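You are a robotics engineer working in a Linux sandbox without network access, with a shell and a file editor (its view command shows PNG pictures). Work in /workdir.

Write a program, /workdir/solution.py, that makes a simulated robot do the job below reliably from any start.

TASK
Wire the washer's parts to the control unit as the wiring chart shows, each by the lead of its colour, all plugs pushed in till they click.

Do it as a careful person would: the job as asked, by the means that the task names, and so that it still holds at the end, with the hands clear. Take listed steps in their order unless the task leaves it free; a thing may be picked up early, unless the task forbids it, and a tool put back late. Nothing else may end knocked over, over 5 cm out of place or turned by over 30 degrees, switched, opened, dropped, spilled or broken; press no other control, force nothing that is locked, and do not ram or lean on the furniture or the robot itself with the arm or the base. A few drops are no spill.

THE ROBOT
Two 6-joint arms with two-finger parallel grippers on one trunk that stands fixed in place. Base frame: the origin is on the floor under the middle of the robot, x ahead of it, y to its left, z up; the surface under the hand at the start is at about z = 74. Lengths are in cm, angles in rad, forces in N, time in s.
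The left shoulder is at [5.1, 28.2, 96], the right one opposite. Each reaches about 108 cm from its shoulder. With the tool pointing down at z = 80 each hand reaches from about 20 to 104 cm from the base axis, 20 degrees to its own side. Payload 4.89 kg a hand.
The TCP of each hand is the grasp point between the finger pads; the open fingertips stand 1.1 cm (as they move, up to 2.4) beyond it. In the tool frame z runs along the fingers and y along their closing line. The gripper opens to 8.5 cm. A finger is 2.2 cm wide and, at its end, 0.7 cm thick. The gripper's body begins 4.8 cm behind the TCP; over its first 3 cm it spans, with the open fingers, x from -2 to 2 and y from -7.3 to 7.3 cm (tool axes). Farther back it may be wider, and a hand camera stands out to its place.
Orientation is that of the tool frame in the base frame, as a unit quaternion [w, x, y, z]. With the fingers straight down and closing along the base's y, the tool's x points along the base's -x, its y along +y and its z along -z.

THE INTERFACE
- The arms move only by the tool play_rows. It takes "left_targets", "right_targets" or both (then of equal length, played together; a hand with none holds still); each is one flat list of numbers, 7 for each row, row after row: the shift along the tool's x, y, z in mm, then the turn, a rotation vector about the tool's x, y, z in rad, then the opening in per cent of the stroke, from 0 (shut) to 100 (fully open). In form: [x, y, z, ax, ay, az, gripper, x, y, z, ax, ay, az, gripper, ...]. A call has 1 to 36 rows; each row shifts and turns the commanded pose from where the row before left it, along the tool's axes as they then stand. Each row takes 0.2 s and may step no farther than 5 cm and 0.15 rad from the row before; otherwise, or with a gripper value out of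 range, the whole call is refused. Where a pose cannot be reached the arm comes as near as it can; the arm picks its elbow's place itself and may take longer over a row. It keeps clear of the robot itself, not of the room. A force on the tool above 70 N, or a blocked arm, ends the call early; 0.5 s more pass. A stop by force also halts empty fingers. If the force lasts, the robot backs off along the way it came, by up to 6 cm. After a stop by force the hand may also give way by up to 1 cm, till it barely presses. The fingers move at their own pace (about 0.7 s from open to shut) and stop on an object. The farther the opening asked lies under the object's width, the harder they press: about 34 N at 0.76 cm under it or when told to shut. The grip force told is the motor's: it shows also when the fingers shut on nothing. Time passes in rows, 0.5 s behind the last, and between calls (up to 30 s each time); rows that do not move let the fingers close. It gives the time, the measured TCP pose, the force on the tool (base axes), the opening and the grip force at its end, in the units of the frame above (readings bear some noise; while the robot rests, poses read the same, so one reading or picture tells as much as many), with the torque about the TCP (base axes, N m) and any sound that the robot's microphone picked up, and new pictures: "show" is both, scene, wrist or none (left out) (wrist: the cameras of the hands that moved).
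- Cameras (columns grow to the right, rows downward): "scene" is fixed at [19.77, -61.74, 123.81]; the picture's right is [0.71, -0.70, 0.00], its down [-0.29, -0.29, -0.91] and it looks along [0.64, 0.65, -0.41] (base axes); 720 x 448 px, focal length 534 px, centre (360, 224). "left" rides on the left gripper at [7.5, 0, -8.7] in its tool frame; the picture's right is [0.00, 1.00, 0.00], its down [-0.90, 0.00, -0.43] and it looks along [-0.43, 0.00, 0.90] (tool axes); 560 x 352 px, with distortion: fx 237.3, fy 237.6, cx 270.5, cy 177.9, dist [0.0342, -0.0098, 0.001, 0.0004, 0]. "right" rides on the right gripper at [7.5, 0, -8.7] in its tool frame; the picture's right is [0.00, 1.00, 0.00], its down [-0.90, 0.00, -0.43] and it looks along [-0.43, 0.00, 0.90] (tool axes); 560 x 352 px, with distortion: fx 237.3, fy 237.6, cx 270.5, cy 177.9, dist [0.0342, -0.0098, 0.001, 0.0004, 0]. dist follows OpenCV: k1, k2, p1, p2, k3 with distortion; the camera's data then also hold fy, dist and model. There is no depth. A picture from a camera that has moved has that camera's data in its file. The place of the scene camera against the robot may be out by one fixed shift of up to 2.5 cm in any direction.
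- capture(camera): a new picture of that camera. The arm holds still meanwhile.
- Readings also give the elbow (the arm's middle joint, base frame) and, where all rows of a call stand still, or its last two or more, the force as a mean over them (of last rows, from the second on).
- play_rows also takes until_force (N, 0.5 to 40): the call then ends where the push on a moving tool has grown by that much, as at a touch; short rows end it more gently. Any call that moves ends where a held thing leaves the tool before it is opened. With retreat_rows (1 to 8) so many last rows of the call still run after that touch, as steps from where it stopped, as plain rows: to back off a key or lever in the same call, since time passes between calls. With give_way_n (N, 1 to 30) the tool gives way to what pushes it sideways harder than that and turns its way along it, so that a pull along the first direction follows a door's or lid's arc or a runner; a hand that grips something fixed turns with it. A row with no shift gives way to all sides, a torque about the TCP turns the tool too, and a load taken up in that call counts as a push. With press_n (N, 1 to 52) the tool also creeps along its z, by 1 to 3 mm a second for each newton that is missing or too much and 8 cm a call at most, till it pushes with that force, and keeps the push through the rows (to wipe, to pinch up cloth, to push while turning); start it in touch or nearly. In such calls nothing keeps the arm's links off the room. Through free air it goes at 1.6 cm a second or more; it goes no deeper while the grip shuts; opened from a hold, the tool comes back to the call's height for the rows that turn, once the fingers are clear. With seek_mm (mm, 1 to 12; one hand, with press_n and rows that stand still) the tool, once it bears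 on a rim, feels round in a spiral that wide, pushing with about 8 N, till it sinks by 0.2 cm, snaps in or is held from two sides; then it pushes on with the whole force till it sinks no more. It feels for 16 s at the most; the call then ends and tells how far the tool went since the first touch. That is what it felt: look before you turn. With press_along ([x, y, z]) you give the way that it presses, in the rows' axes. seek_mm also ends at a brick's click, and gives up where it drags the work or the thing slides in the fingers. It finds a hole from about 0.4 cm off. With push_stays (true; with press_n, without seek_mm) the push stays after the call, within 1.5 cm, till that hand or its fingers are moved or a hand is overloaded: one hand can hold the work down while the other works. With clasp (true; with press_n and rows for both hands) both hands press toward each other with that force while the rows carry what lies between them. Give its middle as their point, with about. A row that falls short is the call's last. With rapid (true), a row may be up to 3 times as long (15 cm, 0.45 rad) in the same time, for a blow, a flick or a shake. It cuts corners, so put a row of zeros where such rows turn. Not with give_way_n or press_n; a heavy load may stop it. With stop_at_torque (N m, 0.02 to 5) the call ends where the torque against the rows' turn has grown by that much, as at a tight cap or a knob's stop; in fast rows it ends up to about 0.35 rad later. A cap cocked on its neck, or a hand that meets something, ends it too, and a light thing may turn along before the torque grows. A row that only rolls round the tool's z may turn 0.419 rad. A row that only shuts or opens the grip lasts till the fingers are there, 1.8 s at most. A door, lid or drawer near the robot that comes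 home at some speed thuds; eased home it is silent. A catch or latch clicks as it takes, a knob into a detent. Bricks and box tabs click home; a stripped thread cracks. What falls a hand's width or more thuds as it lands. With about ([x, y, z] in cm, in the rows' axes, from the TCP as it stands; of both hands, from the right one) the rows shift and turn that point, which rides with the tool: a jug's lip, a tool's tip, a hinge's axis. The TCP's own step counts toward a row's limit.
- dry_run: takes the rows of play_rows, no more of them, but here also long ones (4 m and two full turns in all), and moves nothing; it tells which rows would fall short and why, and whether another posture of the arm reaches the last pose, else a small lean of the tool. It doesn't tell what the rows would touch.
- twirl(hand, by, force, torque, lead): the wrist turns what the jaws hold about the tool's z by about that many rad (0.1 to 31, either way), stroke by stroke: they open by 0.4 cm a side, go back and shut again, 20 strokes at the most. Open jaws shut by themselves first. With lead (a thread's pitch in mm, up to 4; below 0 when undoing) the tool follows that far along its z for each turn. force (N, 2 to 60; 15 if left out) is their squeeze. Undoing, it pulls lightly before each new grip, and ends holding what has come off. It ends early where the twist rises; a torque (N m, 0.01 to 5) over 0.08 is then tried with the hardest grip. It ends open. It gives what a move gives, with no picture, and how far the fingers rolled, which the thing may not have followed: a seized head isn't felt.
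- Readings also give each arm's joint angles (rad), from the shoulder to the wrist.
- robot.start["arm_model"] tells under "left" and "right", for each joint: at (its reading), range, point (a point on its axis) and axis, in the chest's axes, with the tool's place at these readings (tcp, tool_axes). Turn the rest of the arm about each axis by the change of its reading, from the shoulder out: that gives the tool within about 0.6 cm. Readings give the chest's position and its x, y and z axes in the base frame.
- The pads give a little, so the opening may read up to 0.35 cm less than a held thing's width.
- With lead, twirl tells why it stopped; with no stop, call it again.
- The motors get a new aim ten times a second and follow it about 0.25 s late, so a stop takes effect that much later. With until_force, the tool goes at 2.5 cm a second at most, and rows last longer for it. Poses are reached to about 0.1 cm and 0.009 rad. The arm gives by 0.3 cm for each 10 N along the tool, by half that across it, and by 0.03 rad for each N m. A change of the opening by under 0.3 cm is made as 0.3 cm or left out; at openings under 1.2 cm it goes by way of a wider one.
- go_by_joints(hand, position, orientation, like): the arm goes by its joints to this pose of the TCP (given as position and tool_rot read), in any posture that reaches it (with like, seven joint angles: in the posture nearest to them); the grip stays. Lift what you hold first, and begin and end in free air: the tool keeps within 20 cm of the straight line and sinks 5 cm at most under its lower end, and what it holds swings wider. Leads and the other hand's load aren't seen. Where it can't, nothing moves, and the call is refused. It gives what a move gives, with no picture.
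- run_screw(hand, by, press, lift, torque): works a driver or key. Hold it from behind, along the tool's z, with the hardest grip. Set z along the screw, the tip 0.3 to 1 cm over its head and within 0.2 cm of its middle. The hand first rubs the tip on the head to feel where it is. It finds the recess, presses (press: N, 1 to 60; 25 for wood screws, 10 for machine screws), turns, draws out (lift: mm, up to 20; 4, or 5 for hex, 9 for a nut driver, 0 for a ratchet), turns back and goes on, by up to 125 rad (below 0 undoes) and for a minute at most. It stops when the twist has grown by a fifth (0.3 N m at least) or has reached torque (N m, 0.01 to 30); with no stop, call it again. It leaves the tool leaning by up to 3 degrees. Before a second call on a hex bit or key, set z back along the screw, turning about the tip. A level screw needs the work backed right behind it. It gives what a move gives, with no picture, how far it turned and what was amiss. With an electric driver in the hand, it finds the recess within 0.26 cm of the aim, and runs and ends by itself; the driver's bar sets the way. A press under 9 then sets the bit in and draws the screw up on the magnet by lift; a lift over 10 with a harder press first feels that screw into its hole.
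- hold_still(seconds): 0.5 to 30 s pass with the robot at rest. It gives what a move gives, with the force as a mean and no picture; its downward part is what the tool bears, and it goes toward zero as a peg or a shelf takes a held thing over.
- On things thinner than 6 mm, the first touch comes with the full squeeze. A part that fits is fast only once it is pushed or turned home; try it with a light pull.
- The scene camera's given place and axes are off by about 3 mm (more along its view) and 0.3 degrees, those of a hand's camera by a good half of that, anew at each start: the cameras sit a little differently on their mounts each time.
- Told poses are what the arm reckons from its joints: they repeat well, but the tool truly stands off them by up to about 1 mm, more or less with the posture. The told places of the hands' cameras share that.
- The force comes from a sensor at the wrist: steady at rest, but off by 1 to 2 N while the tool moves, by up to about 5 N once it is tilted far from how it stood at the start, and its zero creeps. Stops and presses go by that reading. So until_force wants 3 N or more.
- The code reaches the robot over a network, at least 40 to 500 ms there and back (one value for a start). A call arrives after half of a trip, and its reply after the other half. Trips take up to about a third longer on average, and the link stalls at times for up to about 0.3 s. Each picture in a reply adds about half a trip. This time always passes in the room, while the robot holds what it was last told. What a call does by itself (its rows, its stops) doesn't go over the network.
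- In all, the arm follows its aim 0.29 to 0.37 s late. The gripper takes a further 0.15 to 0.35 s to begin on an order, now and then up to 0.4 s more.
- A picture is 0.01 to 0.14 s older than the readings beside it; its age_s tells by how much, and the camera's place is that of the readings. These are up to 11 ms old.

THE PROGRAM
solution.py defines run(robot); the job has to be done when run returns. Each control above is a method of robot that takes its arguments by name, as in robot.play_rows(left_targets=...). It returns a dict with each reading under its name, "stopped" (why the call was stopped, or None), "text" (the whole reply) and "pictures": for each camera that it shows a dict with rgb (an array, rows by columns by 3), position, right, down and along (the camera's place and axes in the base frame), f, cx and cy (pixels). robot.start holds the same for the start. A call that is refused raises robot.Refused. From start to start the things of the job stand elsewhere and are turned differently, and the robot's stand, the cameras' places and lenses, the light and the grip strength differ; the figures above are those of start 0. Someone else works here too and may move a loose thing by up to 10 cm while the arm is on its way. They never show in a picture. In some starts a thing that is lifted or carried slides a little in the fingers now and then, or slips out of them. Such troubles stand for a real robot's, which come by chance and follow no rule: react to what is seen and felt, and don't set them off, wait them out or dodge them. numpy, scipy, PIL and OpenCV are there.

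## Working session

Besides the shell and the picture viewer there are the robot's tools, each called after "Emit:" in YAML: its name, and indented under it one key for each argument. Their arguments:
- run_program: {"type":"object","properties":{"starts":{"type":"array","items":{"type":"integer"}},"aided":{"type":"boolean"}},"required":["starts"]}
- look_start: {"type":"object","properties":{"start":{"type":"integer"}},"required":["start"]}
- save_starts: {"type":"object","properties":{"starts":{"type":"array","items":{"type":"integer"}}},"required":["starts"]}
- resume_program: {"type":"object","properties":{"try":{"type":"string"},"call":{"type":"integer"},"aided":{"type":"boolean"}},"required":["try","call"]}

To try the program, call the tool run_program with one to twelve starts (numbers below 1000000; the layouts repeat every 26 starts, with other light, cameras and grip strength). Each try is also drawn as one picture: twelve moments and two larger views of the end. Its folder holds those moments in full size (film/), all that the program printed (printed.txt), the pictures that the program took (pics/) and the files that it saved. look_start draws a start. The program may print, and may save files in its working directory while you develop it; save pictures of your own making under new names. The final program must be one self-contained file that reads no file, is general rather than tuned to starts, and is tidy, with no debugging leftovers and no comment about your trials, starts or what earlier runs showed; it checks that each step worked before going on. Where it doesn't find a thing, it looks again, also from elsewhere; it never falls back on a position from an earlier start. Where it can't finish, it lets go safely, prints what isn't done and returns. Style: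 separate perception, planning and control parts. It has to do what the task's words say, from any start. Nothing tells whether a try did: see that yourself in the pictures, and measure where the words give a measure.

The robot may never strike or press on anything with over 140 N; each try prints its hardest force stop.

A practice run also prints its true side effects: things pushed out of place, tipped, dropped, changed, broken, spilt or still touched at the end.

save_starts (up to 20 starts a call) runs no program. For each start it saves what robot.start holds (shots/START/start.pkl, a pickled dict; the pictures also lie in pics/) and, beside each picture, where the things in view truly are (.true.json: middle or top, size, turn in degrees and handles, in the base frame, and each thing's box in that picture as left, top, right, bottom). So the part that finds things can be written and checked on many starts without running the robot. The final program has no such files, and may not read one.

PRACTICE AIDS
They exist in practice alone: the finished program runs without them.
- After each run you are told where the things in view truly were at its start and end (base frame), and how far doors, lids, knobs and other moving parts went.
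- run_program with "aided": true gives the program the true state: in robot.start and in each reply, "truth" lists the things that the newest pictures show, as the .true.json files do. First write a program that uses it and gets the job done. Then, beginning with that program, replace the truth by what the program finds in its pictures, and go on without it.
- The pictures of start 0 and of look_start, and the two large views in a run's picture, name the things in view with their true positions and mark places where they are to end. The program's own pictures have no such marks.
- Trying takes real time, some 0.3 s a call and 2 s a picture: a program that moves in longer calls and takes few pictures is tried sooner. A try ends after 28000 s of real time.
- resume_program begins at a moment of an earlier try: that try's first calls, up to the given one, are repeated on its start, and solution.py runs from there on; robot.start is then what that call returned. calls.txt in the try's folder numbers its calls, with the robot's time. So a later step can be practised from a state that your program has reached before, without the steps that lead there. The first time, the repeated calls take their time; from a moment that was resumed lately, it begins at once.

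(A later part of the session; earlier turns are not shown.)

View /workdir/view/a.png

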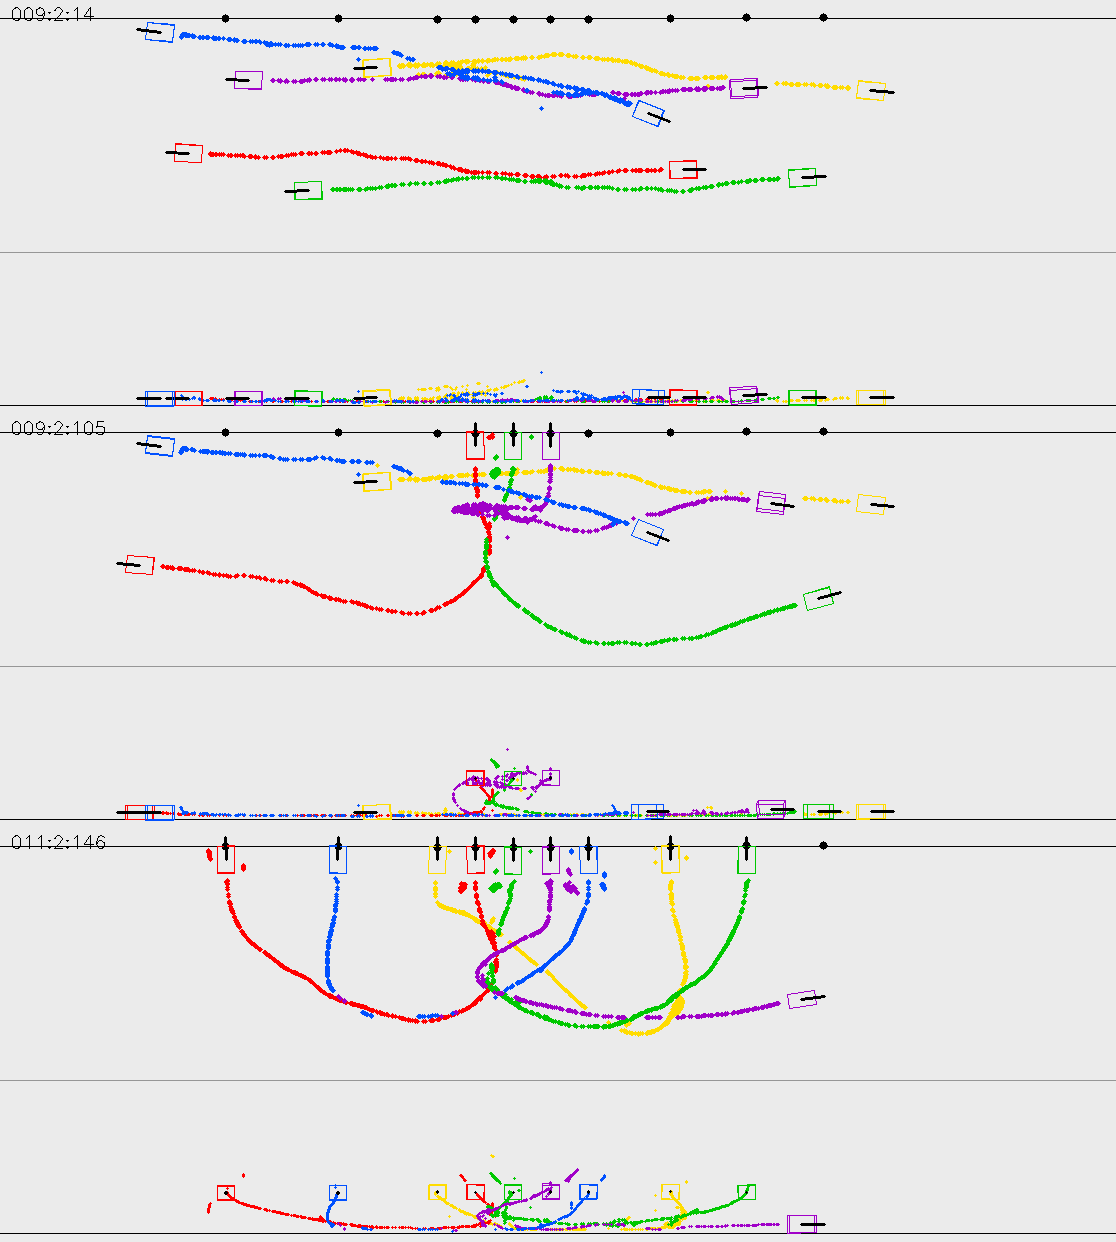

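```bash
cd /workdir; ls; ls src dev; wc -l src/*.py
```

```text
__pycache__
dev
pics
runs
shots
solution.py
src
src_v1
start0
view
dev:
build.sh
e1.py
e2.py
e3.py
e4.py
e5.py
exp.py
exp_wire.py
geo.py
hand009.pkl
lib0.py
load.py
mkstate.py
montage.py
state.py
t1.py
t10.py
t11.py
t12.py
t13.py
t14.py
t15.py
t16.py
t17.py
t18.py
t19.py
t2.py
t20.py
t3.py
t4.py
t5.py
t6.py
t7.py
t8.py
t9.py
tl.py
wrap.py

src:
00_head.py
10_camera.py
20_sockets.py
25_colour.py
30_chart.py
40_leads.py
50_plan.py
60_arms.py
70_work.py
   67 src/00_head.py
  134 src/10_camera.py
  138 src/20_sockets.py
   28 src/25_colour.py
  114 src/30_chart.py
  346 src/40_leads.py
  209 src/50_plan.py
   70 src/60_arms.py
  327 src/70_work.py
 1433 total
```

```bash
cd /workdir; cat src/00_head.py src/50_plan.py
```

```text
"""Wire the washer's parts to the control unit as the wiring chart shows.

Perception reads the chart, finds the sockets and follows the leads with the hand cameras.
Planning chooses the next plug and a grip on it that touches nothing else.
Control moves the arms, pushes the plugs home and checks every step.
Lengths are in cm, angles in rad, forces in N.
"""
import itertools
from collections import Counter
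from dataclasses import dataclass, field, replace

import cv2
import numpy as np
from scipy import ndimage
from scipy.linalg import block_diag
from scipy.optimize import least_squares, minimize
from scipy.spatial import cKDTree
from scipy.spatial.transform import Rotation

HANDS = ("left", "right")
UP = np.array([0.0, 0.0, 1.0])
DEG = np.pi / 180

TABLE_Z = 74.0
SOCKET_HOLE = (1.6, 1.0)             # width and height of the dark opening
SOCKET_RIM = (2.36, 1.76)
BODY = np.array([3.0, 1.9, 1.6])     # plug frame: origin mid body, x to the nose, z across the flats
NOSE = np.array([1.0, 1.5, 0.9])
BOOT = np.array([0.7, 0.8, 0.8])
LEAD_RADIUS = 0.22
STROKE = 8.5
# A finger by height above its tip: half its width, and how far it stands out beyond its pad's face.
FINGER = np.array([[0, 1.1, 0.75], [1.0, 1.1, 0.75], [1.7, 1.1, 1.4], [4.6, 1.4, 3.1], [6.0, 2.0, 3.6],
                   [8.8, 2.0, 5.0], [10.0, 3.8, 5.2]])


def unit(v):
    return v / np.linalg.norm(v, axis=-1, keepdims=True)


def rotation(vector):
    return Rotation.from_rotvec(vector).as_matrix()


def turn_between(a, b):
    """The rotation vector, in a's axes, that leads from orientation a to b."""
    return Rotation.from_matrix(a.T @ b).as_rotvec()


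def heading_frame(heading):
    return rotation(UP * heading)


def tool_axes(heading, pitch, roll=0.0):
    """Fingers down, camera behind them; pitch swings them toward the heading, roll to its left."""
    return (heading_frame(heading) @ rotation([roll, 0, 0]) @ rotation([0, -pitch, 0])
            @ np.diag([-1.0, 1.0, -1.0]))


def tool_pose(reply, hand):
    w, x, y, z = reply[hand + "_tool_rot"]
    return np.array(reply[hand + "_position"], float), Rotation.from_quat([x, y, z, w]).as_matrix()


def tip_reach(opening):
    """How far the fingertips stand beyond the TCP."""
    return np.interp(opening, [0, 3.0, 4.8, 6.5, STROKE], [2.4, 2.37, 2.25, 1.85, 1.1])


# ---------------------------------------------------------------- planning: grips

# Fronts of the parts and of what stands on them: depth behind the sockets' faces, and height.
WALLS = [(0.0, 9.3), (1.0, 13.5)]
CAMERA_BOX = CORNERS * [4.0, 5.0, 4.5] + [7.5, 0, -12.0]      # from the fingertips, tool axes
MOST_TURN = 145 * DEG
SETTINGS = (-48 * DEG, 35 * DEG)     # how far the hand can pitch with its fingertips at the table


@dataclass
class Grip:
    """A way to take a plug. quarter: how many quarter turns the hand is headed off the plug's nose."""
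    plug: Plug
    quarter: int
    tip: np.ndarray
    axes: np.ndarray
    opening: float
    entry: np.ndarray                # the fingers come down this far off, and push leads aside from there
    cost: float
    setting: float = 0.0             # the hand's pitch for laying the plug down flat
    spin: float = 0.0                # which way that rolls a plug that lies on its side

    def pose(self, offset=0.0, height=0.0):
        return self.tip + offset - (tip_reach(self.opening) + height) * self.axes[:, 2], self.axes

    def following(self, plug):
        """The same grip on the plug's corrected place."""
        turn = heading_frame(plug.heading - self.plug.heading)
        return replace(self, plug=plug, tip=plug.centre + turn @ (self.tip - self.plug.centre),
                       axes=turn @ self.axes, entry=turn @ self.entry)


def wrapped(angle, period=2 * np.pi):
    return (angle + period / 2) % period - period / 2


def side_grips(plug, quarter):
    """Grips across the plug's sides; with quarter 0 the nose points away from the camera."""
    sign, heading = 1 - quarter, plug.heading + quarter * np.pi / 2
    slope, lean = sign * np.arcsin(plug.axes[2, 0]), sign * wrapped(plug.roll, np.pi / 2)
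    rolls = np.r_[np.array([0, 7, -7, 14, -14]) * DEG, [lean] * int(abs(lean) > 4 * DEG)]
    for pitch, roll in itertools.product((8 * DEG, 15 * DEG), rolls[np.abs(rolls - lean) < 20 * DEG]):
        axes, askew = tool_axes(heading, pitch + slope, roll), abs(roll - lean)
        up = heading_frame(heading) @ rotation([roll, 0, 0]) @ UP
        width = BODY[1] * np.cos(askew) + BODY[2] * np.sin(askew)
        for slide, lift, gap in itertools.product((-0.35, 0.05, -0.8, -1.2), (-0.3, -0.1, 0.1, 0.3), (0.5, 0.28)):
            cost = (0.15 * abs(slide + 0.35) + 0.6 * (lift + 0.3) ** 2 + 0.7 * askew + 0.4 * (0.5 - gap)
                    + 0.2 * (15 * DEG - pitch) + 1.0 * plug.on_side)
            for entry in (0, 1.5, -1.5, 3.0, -3.0, 4.5, -4.5):
                yield Grip(plug, quarter, plug.place([slide, 0, 0]) + lift * up, axes, width + 2 * gap,
                           entry * heading_frame(plug.heading)[:, 0], cost + bool(entry) * (0.15 + 0.02 * abs(entry)),
                           pitch)


def end_grips(plug, quarter):
    """Grips from nose to boot, for a plug whose sides can't be reached or that has to be rolled over."""
    sign = 2 - quarter
    for pitch, skew, back in itertools.product(np.array([20, 32, -25, -44]) * DEG, (0, 12, -12), (0, 0.35, 0.7, 1.0)):
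        axes = tool_axes(plug.heading + quarter * np.pi / 2 + skew * DEG, pitch)
        flat = pitch - sign * plug.roll + np.array([-np.pi, 0, np.pi])
        settings = np.clip(flat, *SETTINGS)
        left, setting = min(zip(np.abs(flat - settings), settings))
        for middle, lift, opening in ((0.5, 0.27, 4.9), (0.0, 0.55, 3.9)):
            cost = 0.4 * abs(pitch - 20 * DEG) / (1 + 4 * plug.on_side) + 0.015 * abs(skew) + 0.4 * abs(back - 0.2)
            yield Grip(plug, quarter, plug.place([middle, 0, 0]) - lift * axes[:, 2] + np.sign(pitch) * back * axes[:, 0],
                       axes, opening + 0.015 * abs(skew), np.zeros(3), cost + 0.8 * (lift - 0.27) + 1.5 * left ** 2,
                       setting, plug.on_side * np.sign(sign * (setting - pitch)))


def intrusion(tips, axes, openings, points, radius):
    """For each pose of the hand: how deep the worst of the points lies in the fingers or between them."""
    if len(points) == 0:
        return np.zeros(len(tips))
    local = (points - tips[:, None]) @ axes
    height = -local[..., 2]
    half, outer = (np.interp(height, FINGER[:, 0], FINGER[:, k]) for k in (1, 2))
    depth = np.minimum(np.minimum(half - np.abs(local[..., 0]), height), openings[:, None] / 2 + outer - np.abs(local[..., 1]))
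    return np.clip(depth.max(1) + radius, 0, 0.7)


def clearances(tips, axes, openings, board):
    """For each pose of the hand: how far it stays above the table, and off the parts on the board."""
    heights = np.array([0, 1.7, 3.2, 4.6, 6.0, 7.4, 8.8, 10.0, 13.0, 16.5, 20.0])
    half, outer = (np.interp(heights, FINGER[:, 0], FINGER[:, k]) for k in (1, 2))
    wide = np.minimum(openings[:, None] / 2 + outer, 6.5)
    corners = [np.stack(np.broadcast_arrays(x * half, y * wide, -heights), -1) for x in (1, -1) for y in (1, -1)]
    corners = np.concatenate(corners + [np.broadcast_to(CAMERA_BOX, (len(tips), 8, 3))], axis=1)
    depth, lateral, height = np.moveaxis(board.local(tips[:, None] + corners @ axes.transpose(0, 2, 1)), -1, 0)
    ends = board.local(board.sockets)[[0, -1], 1]
    beyond = np.maximum(lateral - ends[0], ends[1] - lateral) - 8.5
    walls = [np.maximum(np.maximum(front - depth, height - top), beyond) for front, top in WALLS]
    return height.min(1), np.min(walls, axis=(0, 2))


def obstacles(plug, scene, centre, radius=9.0):
    """Points of the leads and of the other plugs near a place, without the plug's own tail."""
    own = plug.local(scene.leads[plug.colour])
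    tail = (own[:, 0] < 0) & (own[:, 0] > -8) & (np.abs(own[:, 1]) < 0.6 - 0.12 * own[:, 0]) & (own[:, 2] < 1 - 0.3 * own[:, 0])
    leads = np.vstack([points[~tail] if colour == plug.colour else points for colour, points in scene.leads.items()])
    solids = np.vstack([other.surface() for other in scene.plugs if other is not plug] + [np.zeros((0, 3))])
    return (points[np.linalg.norm(points[:, :2] - centre[:2], axis=1) < radius] for points in (leads, solids))


def best_grip(plug, quarters, scene, board, failed):
    """The grip that is surest and disturbs least, unlike those that have failed; None if none is safe."""
    grips = [grip for quarter in quarters if abs(wrapped(plug.heading + quarter * np.pi / 2)) < MOST_TURN
             for grip in (end_grips if quarter % 2 else side_grips)(plug, quarter)]
    if not grips:
        return None
    tips, axes, openings, entries, costs, spins = (np.array([getattr(grip, name) for grip in grips])
                                                   for name in ("tip", "axes", "opening", "entry", "cost", "spin"))
    leads, solids = obstacles(plug, scene, plug.centre)
    for share in (1.0, 0.5, 0.0):
        floor, wall = clearances(tips + share * entries, axes, openings, board)
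        costs = costs + np.where((floor < 0.15) | (wall < 0.15), np.inf, 0.2 * np.clip(0.5 - wall, 0, 1))
        safe = np.isfinite(costs)
        poses = (tips + share * entries)[safe], axes[safe], openings[safe]
        costs[safe] += ((2.0 if share == 1 else 0.2) * intrusion(*poses, leads, LEAD_RADIUS + 0.05)
                        + 1.5 * intrusion(*poses, solids, 0.2))
    for old in failed:
        apart = (np.linalg.norm(tips + entries - old.tip - old.entry, axis=1) + np.abs(openings - old.opening)
                 + 2 * np.linalg.norm(axes - old.axes, axis=(1, 2)))
        costs = costs + 0.5 * np.exp(-apart / 0.8) + 0.3 * (old.plug.colour == plug.colour) * (spins * old.spin > 0)
    best = np.argmin(costs)
    return replace(grips[best], cost=costs[best]) if np.isfinite(costs[best]) else None


# ---------------------------------------------------------------- planning: order of work

@dataclass
class Step:
    """Take a plug with a grip; then plug it into the socket, or lay it where it is easier to take."""
    grip: Grip
    socket: int
    direct: bool
    cost: float


def free_spot(grip, plug, scene, board):
    """The hand's axes and the held plug's place for laying it down flat where there is room to take it again."""
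    leads, solids = obstacles(grip.plug, scene, plug.centre, 45.0)
    raised = leads[:, 2] > TABLE_Z + 0.9
    lateral = board.local(plug.centre)[1]
    spots = board.place([[depth, side, BODY[2] / 2] for depth in np.arange(-20, -7.4, 0.5)
                         for side in np.clip(lateral + np.arange(-14, 14.1, 1.0), -52, 52)])
    travel = 0.03 * np.linalg.norm(spots - plug.centre, axis=1) + 0.06 * np.clip(-15 - board.local(spots)[:, 0], 0, None)
    for other in scene.plugs:
        if other.colour == plug.colour and other is not grip.plug:
            span = np.linalg.norm(spots - other.centre, axis=1)
            travel += 0.15 * np.clip(span - max(np.linalg.norm(plug.centre - other.centre), 45), 0, None)

    def crowding(points, room):
        gaps = cKDTree(points[:, :2]).query(spine[..., :2])[0].min(1) if len(points) else np.inf
        return np.clip(room - gaps, 0, None)

    choices = []
    for heading in np.arange(-105, 106, 15) * DEG:
        turn = wrapped(heading + grip.quarter * np.pi / 2)
        axes = tool_axes(turn, grip.setting)
        spine = spots[:, None] + np.outer([-2, -0.7, 0.7, 2], heading_frame(heading)[:, 0])
        wall = clearances(spots, np.tile(axes, (len(spots), 1, 1)), np.full(len(spots), grip.opening), board)[1]
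        costs = (travel + 0.5 * abs(heading - plug.heading) + 9 * (abs(turn) > MOST_TURN) + 9 * (wall < 0.5)
                 + 9 * (abs(turn - wrapped(plug.heading + grip.quarter * np.pi / 2)) > 150 * DEG)
                 + 0.3 * np.clip(2 - wall, 0, 2) + crowding(solids, 3.0) + 0.3 * crowding(leads[raised], 3.5)
                 + 0.3 * crowding(leads[~raised], 1.3) + 0.05 * crowding(leads[~raised], 2.5))
        choices.append((costs.min(), axes, spots[np.argmin(costs)]))
    return min(choices, key=lambda choice: choice[0])[1:]


def pairs(scene, board, wiring):
    """Each loose plug with the socket it is to go to, such that no lead has to cross itself."""
    for colour, sockets in wiring.items():
        plugs = [plug for plug in scene.loose if plug.colour == colour]
        empty = [index for index in sockets if index not in scene.plugged]
        orders = [list(zip(plugs, order)) for order in itertools.permutations(empty, len(plugs))]
        yield from min(orders, key=lambda order: sum(np.sum((plug.centre - board.sockets[i]) ** 2) for plug, i in order))


def hindrance(plug, index, scene, board):
    """How much a lead from this socket would be in the way of the plugs that are still loose."""
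    total = 0.0
    for other in scene.loose:
        if other is not plug:
            ahead, beside, _ = (other.centre - board.sockets[index]) @ board.axes
            if ahead > -7.5:
                total += 2.0 * np.clip((8.5 - abs(beside)) / 2, 0, 1)
            else:
                total += 0.6 * np.clip((5.5 - abs(beside)) / 2, 0, 1) * np.clip((ahead + 24) / 10, 0, 1)
    return total


def next_step(scene, board, wiring, failed, shifts):
    """The step that is surest now and hinders the later ones least, or None.

    failed: the grips that didn't hold; shifts: how often the plug for each socket was laid elsewhere.
    """
    steps = []
    for plug, index in pairs(scene, board, wiring):
        order = 0.25 * (index != wiring[plug.colour][0]) + hindrance(plug, index, scene, board)
        grip = best_grip(plug, [0], scene, board, failed) if not plug.on_side else None
        if grip:
            steps.append(Step(grip, index, True, grip.cost + order))
        if not grip or grip.cost > 0.6:
            grip = best_grip(plug, range(4), scene, board, failed)
            if grip:
                steps.append(Step(grip, index, False, grip.cost + 0.8 + 0.5 * shifts[index]))
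    return min(steps, key=lambda step: step.cost, default=None)
```

```bash
cd /workdir; cat src/60_arms.py src/70_work.py
```

```text
# ---------------------------------------------------------------- control: arms

class Arms:
    """Moves the hands along straight lines and keeps the newest readings."""

    def __init__(self, robot):
        self.robot, self.reply = robot, robot.start
        self.grip = dict.fromkeys(HANDS, STROKE)
        self.calibration = dict.fromkeys(HANDS, (np.zeros(3), np.ones(3, np.float32)))
        self.clicked = False

    def pose(self, hand):
        return tool_pose(self.reply, hand)

    def opening(self, hand):
        return self.reply[hand + "_opening"]

    def force(self, hand):
        return np.array(self.reply[hand + "_wrist_force"], float)

    def view(self, hand):
        view = View(self.reply["pictures"][hand], self.pose(hand), self.opening(hand))
        return view.calibrate(*self.calibration[hand])

    def rows(self, hand, way, step):
        """Rows that lead through the poses of the way, by at most step cm each."""
        position, axes = self.pose(hand)
        rows = []
        for goal, goal_axes in way:
            turn = turn_between(axes, goal_axes)
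            count = int(max(np.linalg.norm(goal - position) / step, np.linalg.norm(turn) / min(0.14, 0.06 * step))) + 1
            for _ in range(count):
                rows.append([*(10 * (goal - position) / count @ axes), *(turn / count)])
                axes = axes @ rotation(turn / count)
            position = goal
        return rows

    def play(self, rows, look=False, **options):
        """Play each hand's rows; False if something stopped them."""
        length = max(len(part) for part in rows.values()) + 2 * look
        padded = {hand: [[*row, 100 * self.grip[hand] / STROKE] for row in part + [[0] * 6] * (length - len(part))]
                  for hand, part in rows.items()}
        for first in range(0, length, 36):
            targets = {hand + "_targets": [float(x) for row in part[first:first + 36] for x in row]
                       for hand, part in padded.items()}
            show = "wrist" if look and first + 36 >= length else "none"
            self.reply = self.robot.play_rows(**targets, show=show, **options)
            self.clicked |= "snap" in str(self.reply.get("heard")) or "click" in str(self.reply.get("heard"))
            if self.reply["stopped"]:
                return False
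        return True

    def move(self, hand, *way, step=4.0, **options):
        return self.play({hand: self.rows(hand, way, step)}, **options)

    def shift(self, hand, offset, **options):
        position, axes = self.pose(hand)
        return self.move(hand, (position + offset, axes), **options)

    def set_grip(self, hand, opening, **options):
        self.grip[hand] = opening
        return self.play({hand: [[0] * 6]}, **options)

    def look(self, ways):
        """Take the hands along their ways, and give the views from where they end."""
        if not self.play({hand: self.rows(hand, way, 4.5) for hand, way in ways.items()}, look=True):
            self.play({hand: [] for hand in ways}, look=True)
        return [self.view(hand) for hand in ways]


# ---------------------------------------------------------------- control: the work

# Places of the left hand to look from (the right one mirrors them): x, y, z and pitch in degrees.
BOARD_LOOKS = [(68, 38, 97, 20), (73, 38, 90, 40), (70, 26, 86, 40), (73, 13, 90, 40)]
MORE_BOARD_LOOKS = [(72, 20, 93, 45), (70, 32, 88, 50), (72, 46, 90, 45), (68, 14, 87, 50)]
# The same from the row of sockets: depth, distance from its middle, height over the table, pitch.
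LEAD_LOOKS = [(-10, 13, 15, 24), (-21, 18, 21, 24), (-20, 34, 15, 25), (-14, 48, 15, 25), (-3, 34, 15, -28),
              (-3, 26, 15, -28), (-3, 14, 15, -28)]
MORE_LEAD_LOOKS = [(-4, 20, 19, -15), (-4, 48, 18, -25), (-24, 52, 18, -5), (-26, 30, 17, -10), (-24, 13, 16, -5)]
REST = (-26, 44, 22, 0)

LOOK_OPENING = 1.3
CARRY_HEIGHT = 8.0
STANDOFF = 2.5
STIFFNESS = 31.0                     # N for each cm that a hand is held back from its aim
MOST_PUSH = 52.0
SEATED = NOSE[0]
PATIENCE = 8                         # steps in a row that may bring no plug home


class Setback(Exception):
    """A step didn't work out; the hand lets go and the table is looked at anew."""


def holding(held, centre, axes):
    """The pose of the hand that puts a held plug (tool axes) at this place."""
    tool = axes @ held.axes.T
    return centre - tool @ held.centre, tool


class Wirer:
    """Does the job plug by plug, and looks at the table after each."""

    def __init__(self, robot):
        self.arms = Arms(robot)
        self.board = self.wiring = self.scene = None
        self.views = []
        self.home = set()
        self.failed = []
        self.shifts = Counter()
        self.pushes = Counter()

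    # -- looking

    def station(self, hand, depth, lateral, height, pitch):
        side = 1 if hand == "left" else -1
        if self.board is None:
            return np.array([depth, side * lateral, height], float), tool_axes(0, pitch * DEG)
        return self.board.place([depth, side * lateral, height]), tool_axes(self.board.heading, pitch * DEG)

    def look_from(self, stations):
        return [view for station in stations
                for view in self.arms.look({hand: [self.station(hand, *station)] for hand in HANDS})]

    def study_board(self):
        """Calibrate the cameras, find the sockets and read the chart; False if that leaves a doubt."""
        arms = self.arms
        views = [arms.view(hand) for hand in HANDS] + self.look_from(BOARD_LOOKS)
        for k, hand in enumerate(HANDS):
            arms.calibration[hand] = mount_error(views[k::2]), table_tint(views[k + 2::2])
            for view in views[k::2]:
                view.calibrate(*arms.calibration[hand])
        views = views[4:]
        for attempt in range(2):
            board = find_board(views)
            if board and len(board.sockets) == 2 * len(COLOURS):
                self.board = board
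                self.wiring = self.study_chart(views)
                if self.wiring:
                    return True
                self.rest()
                self.board = None
            if not attempt:
                views += self.look_from(MORE_BOARD_LOOKS)
        return False

    def study_chart(self, views):
        arms = self.arms
        arms.play({"left": arms.rows("left", [self.station("left", -12, 12, 28, 50)], 4.5),
                   "right": arms.rows("right", [self.station("right", *REST)], 4.5)})
        for station in ((4, 1, 28, 65), (0, 1, 30, 60), (2, 9, 28, 65), (2, -7, 28, 65), (-6, 1, 28, 70)):
            rows = read_chart(*arms.look({"left": [self.station("left", *station)]}))
            wiring = rows and match_chart(rows, self.board, views)
            if wiring:
                break
        arms.move("left", self.station("left", -14, 14, 26, 30))
        return wiring

    def survey(self):
        """Look over the table, and from more places if a plug is missing."""
        self.arms.grip = dict.fromkeys(HANDS, LOOK_OPENING)
        self.views = self.look_from(LEAD_LOOKS)
        self.scene = find_scene(self.views, self.board, self.wiring)
        if len(self.scene.plugs) < len(self.board.sockets):
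            self.views += self.look_from(MORE_LEAD_LOOKS)
            self.scene = find_scene(self.views, self.board, self.wiring)
        self.home = {index for index in self.home
                     if index in self.scene.plugged and self.depth(self.scene.plugged[index], index) > SEATED - 0.35}
        note("scene", self.scene, self.board, self.wiring, self.arms.calibration, len(self.views), sorted(self.home))

    def depth(self, plug, index):
        """How far the plug's nose is in the socket."""
        return (plug.tip - self.board.sockets[index]) @ self.board.axes[:, 0]

    # -- moving

    def rest(self):
        self.arms.play({hand: self.arms.rows(hand, [self.station(hand, *REST)], 4.5) for hand in HANDS})

    def come_over(self, hand, pose, opening):
        """Bring the hand to a pose from above, with the other hand out of the way; gives its view."""
        arms, other = self.arms, HANDS[hand == "left"]
        above = np.append(pose[0][:2], max(pose[0][2], TABLE_Z + 15)), pose[1]
        arms.grip[hand] = opening
        arms.move(other, self.station(other, *REST), step=4.5)
        if not (arms.move(hand, above) and arms.move(hand, pose, step=3.0, look=True)):
            raise Setback("the hand was stopped on its way")
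        if np.linalg.norm(arms.pose(hand)[0] - pose[0]) > 0.5:
            raise Setback("the place is out of reach")
        return arms.view(hand)

    def withdraw(self, hand):
        """Draw the open hand back along its fingers, and up clear of the leads."""
        position, axes = self.arms.pose(hand)
        back = position - 5 * axes[:, 2]
        self.arms.move(hand, (back, axes), step=2.0)
        depth, lateral, _ = self.board.local(back)
        self.arms.move(hand, (self.board.place([min(depth, -6), lateral, 16]), axes))

    def take(self, hand, grip):
        """Take the plug; gives it in tool axes."""
        arms = self.arms
        view = self.come_over(hand, grip.pose(grip.entry, 5.5), grip.opening)
        plug = plug_below(view, self.views, grip.plug)
        note("below", plug)
        if plug is None:
            raise Setback("the plug has moved")
        grip = grip.following(plug)
        arms.move(hand, grip.pose(grip.entry, 2.5), step=2.0)
        for offset in [grip.entry, 0.0][:1 + grip.entry.any()]:
            arms.move(hand, grip.pose(offset), step=1.0, until_force=6)
            if np.linalg.norm(arms.pose(hand)[0] - grip.pose(offset)[0]) > 0.45:
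                raise Setback("the fingers met something")
        arms.set_grip(hand, 0.0)
        low, high = (2.7, 4.3) if grip.quarter % 2 else (1.4, 2.2)
        if not low < arms.opening(hand) < high:
            raise Setback(f"the fingers closed to {arms.opening(hand):.2f} cm")
        return plug.in_tool(arms.pose(hand))

    def carry(self, hand, *way):
        if not self.arms.move(hand, *way, step=2.0, until_force=18):
            raise Setback(self.arms.reply["stopped"])
        if self.arms.opening(hand) < 1.2:
            raise Setback("the plug slipped out")

    def let_go(self, hand, opening):
        """Open the fingers, with whatever they hold set down first."""
        arms = self.arms
        position, axes = arms.pose(hand)
        if arms.grip[hand] == 0 and arms.opening(hand) > 1.2 and position[2] > TABLE_Z + 4:
            arms.move(hand, (np.append(position[:2], TABLE_Z + 3.4), axes), step=1.0, until_force=5)
        arms.set_grip(hand, opening)

    def lay_down(self, hand, held, grip):
        """Carry the held plug to a free spot and let go of it there."""
        arms, opening = self.arms, grip.opening + 0.2
        position, old_axes = arms.pose(hand)
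        plug = held.carried_by((position, old_axes))
        axes, spot = free_spot(grip, plug, self.scene, self.board)
        note("spot", spot, axes)
        floor = TABLE_Z - held.carried_by((np.zeros(3), axes)).place(BODY_BLOCK)[:, 2].min()
        goal = np.append((spot - axes @ held.centre)[:2], floor + 0.1)
        tip = goal + tip_reach(opening) * axes[:, 2]
        goal[2] += max(0.15 - clearances(tip[None], axes[None], np.array([opening]), self.board)[0][0], 0)
        rise = max(plug.centre[2], TABLE_Z + 4.0)
        above = np.append(spot[:2], rise)
        self.carry(hand, (position - (rise - plug.centre[2]) * old_axes[:, 2], old_axes),
                   (above - old_axes @ held.centre, old_axes), (above - axes @ held.centre, axes))
        arms.move(hand, (goal, axes), step=1.0, until_force=5)
        arms.set_grip(hand, opening)

    def press(self, hand, rest_force, room):
        """Push toward the sockets, a little harder each time, till the click; then ease off."""
        arms, into = self.arms, self.board.axes[:, 0]
        start = arms.pose(hand)[0]
        for _ in range(14):
            push = (rest_force - arms.force(hand)) @ into
            note("press", round(push, 1), round((arms.pose(hand)[0] - start) @ into, 2), arms.clicked)
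            if arms.clicked or push > MOST_PUSH - 3 or (arms.pose(hand)[0] - start) @ into > room:
                break
            if not arms.shift(hand, min(0.3, (MOST_PUSH - push) / STIFFNESS) * into, step=0.15):
                break
        for _ in range(3):
            push = (rest_force - arms.force(hand)) @ into
            if push > 6:
                arms.shift(hand, -0.8 * push / STIFFNESS * into, step=0.6)

    def plug_in(self, hand, gripped, index):
        """Carry the held plug to its socket and push it in; False if it had to be taken away again."""
        arms, board, socket, held = self.arms, self.board, self.board.sockets[index], gripped
        into = board.axes[:, 0]

        def at(depth, left=0.0, up=0.0):
            return holding(held, socket + board.axes @ [depth - BODY[0] / 2 - NOSE[0], left, up], board.axes)

        def depth():
            return (held.carried_by(arms.pose(hand)).tip - socket) @ into

        def find_hole():
            for up in (0.0, 0.3, -0.3):
                arms.move(hand, at(-0.5, up=up), step=0.6)
                arms.move(hand, at(-0.15, up=up))
                arms.play({hand: [[0] * 6] * 3}, press_n=11, seek_mm=4, about=held.tip.tolist(),
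                          press_along=(into @ arms.pose(hand)[1]).tolist())
                note("try", turn_between(board.axes, held.carried_by(arms.pose(hand)).axes), held.carried_by(arms.pose(hand)).tip - socket, arms.reply["stopped"])
                if depth() > 0.38 or arms.clicked:
                    return True
            return False

        position, axes = arms.pose(hand)
        rise = TABLE_Z + CARRY_HEIGHT - socket[2]
        lifted = position - (at(0, up=rise)[0][2] - position[2]) * axes[:, 2]
        self.carry(hand, (lifted, axes), at(-STANDOFF - 3, up=rise), at(-STANDOFF, up=rise))
        arms.move(hand, at(-STANDOFF), step=1.5)
        view, = arms.look({hand: [at(-STANDOFF)]})
        spot, held = match_socket(view, socket, board.axes, 0.45), plug_in_hand(view, gripped)
        note("hand", gripped, held, None if spot is None else spot - socket, 0)
        socket = socket if spot is None else spot
        if 1.7 < arms.opening(hand) < 2.2 and fit_to_plug(held):
            # A touch on the rim beside the hole tells how far the nose truly reaches.
            arms.move(hand, at(-1.1, left=0.5), step=1.0)
            rest_force, arms.clicked = arms.force(hand), False
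            touched = not arms.move(hand, at(0.9, left=0.5), step=0.15, until_force=5)
            held = plug_in_hand(view, gripped, gripped.local(held.centre)[0] - depth(), 0.03)
            note("touch", gripped, held, touched)
            if touched and fit_to_plug(held) and find_hole():
                self.press(hand, rest_force, SEATED + 0.3 - depth())
                if arms.clicked:
                    self.home.add(index)
                return True
        arms.move(hand, at(-STANDOFF), step=1.0)
        self.carry(hand, at(-STANDOFF - 3, up=rise))
        return False

    def push_home(self, index):
        """Push a plug that is only part way in, with the fingertips on its back."""
        arms, plug = self.arms, self.scene.plugged[index]
        hand = HANDS[bool(plug.centre[1] < 0)]
        axes = tool_axes(self.board.heading, 15 * DEG)
        grip = Grip(plug, 0, plug.place([-BODY[0] / 2 - 1.6, 0, -0.3]), axes, 2.9, np.zeros(3), 0.0)
        self.pushes[index] += 1
        try:
            self.come_over(hand, grip.pose(height=4.0), grip.opening)
            if not arms.move(hand, grip.pose(), step=1.0, until_force=6):
                raise Setback("the fingers met something")
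            arms.set_grip(hand, 1.0)
            arms.clicked = False
            self.press(hand, arms.force(hand), 2.0)
            if arms.clicked or self.depth(plug, index) > SEATED - 0.12:
                self.home.add(index)
            arms.shift(hand, -0.4 * self.board.axes[:, 0])
            arms.set_grip(hand, grip.opening)
        except Setback as setback:
            print(f"{plug.colour} plug: {setback}")
        self.withdraw(hand)

    def perform(self, step):
        arms, grip = self.arms, step.grip
        hand = HANDS[bool(grip.plug.centre[1] + step.direct * self.board.sockets[step.socket][1] < 0)]
        note("step", step, hand)
        try:
            held = self.take(hand, grip)
            direct = step.direct and arms.opening(hand) > 1.75
            if direct and self.plug_in(hand, squared(held), step.socket):
                arms.set_grip(hand, 2.9)
            else:
                self.shifts[step.socket] += 1
                self.failed.append(grip)
                self.lay_down(hand, squared(held) if direct else held, grip)
        except Setback as setback:
            note("setback", str(setback))
            print(f"{grip.plug.colour} plug: {setback}")
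            self.failed.append(grip)
            self.let_go(hand, grip.opening)
        self.withdraw(hand)

    def wire(self):
        """Work till all plugs are home or nothing more can be done; gives the sockets that are left."""
        most, idle = 0, 0
        while True:
            self.survey()
            most, idle = max(most, len(self.home)), 0 if len(self.home) > most else idle + 1
            if idle > PATIENCE:
                break
            halfway = [index for index in self.scene.plugged if index not in self.home and self.pushes[index] < 3]
            step = None if halfway else next_step(self.scene, self.board, self.wiring, self.failed, self.shifts)
            if halfway:
                self.push_home(halfway[0])
            elif step:
                self.perform(step)
            else:
                break
        self.rest()
        return [index for index in range(len(self.board.sockets)) if index not in self.home]


def fit_to_plug(held):
    """Whether a plug (tool axes) still sits well enough in the fingers to be pushed in."""
    tip = held.local(np.array([0, 0, tip_reach(BODY[1])]))
    return (-1.7 < tip[0] < 0.45 and tip[2] < 0.6 and -2 * DEG < np.arcsin(held.axes[2, 0]) < 38 * DEG
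            and held.axes[1, 1] > np.cos(20 * DEG))


def run(robot):
    wirer = Wirer(robot)
    if not wirer.study_board():
        print("Not done: the sockets or the wiring chart could not be made out. Nothing was touched.")
        return
    left = wirer.wire()
    for colour, (port, part) in wirer.wiring.items():
        for index, name in ((port, "the control unit"), (part, "its part")):
            if index in left:
                print(f"Not done: the {colour} lead is not plugged into {name}.")
    if not left:
        print("Done: all plugs are home.")
```

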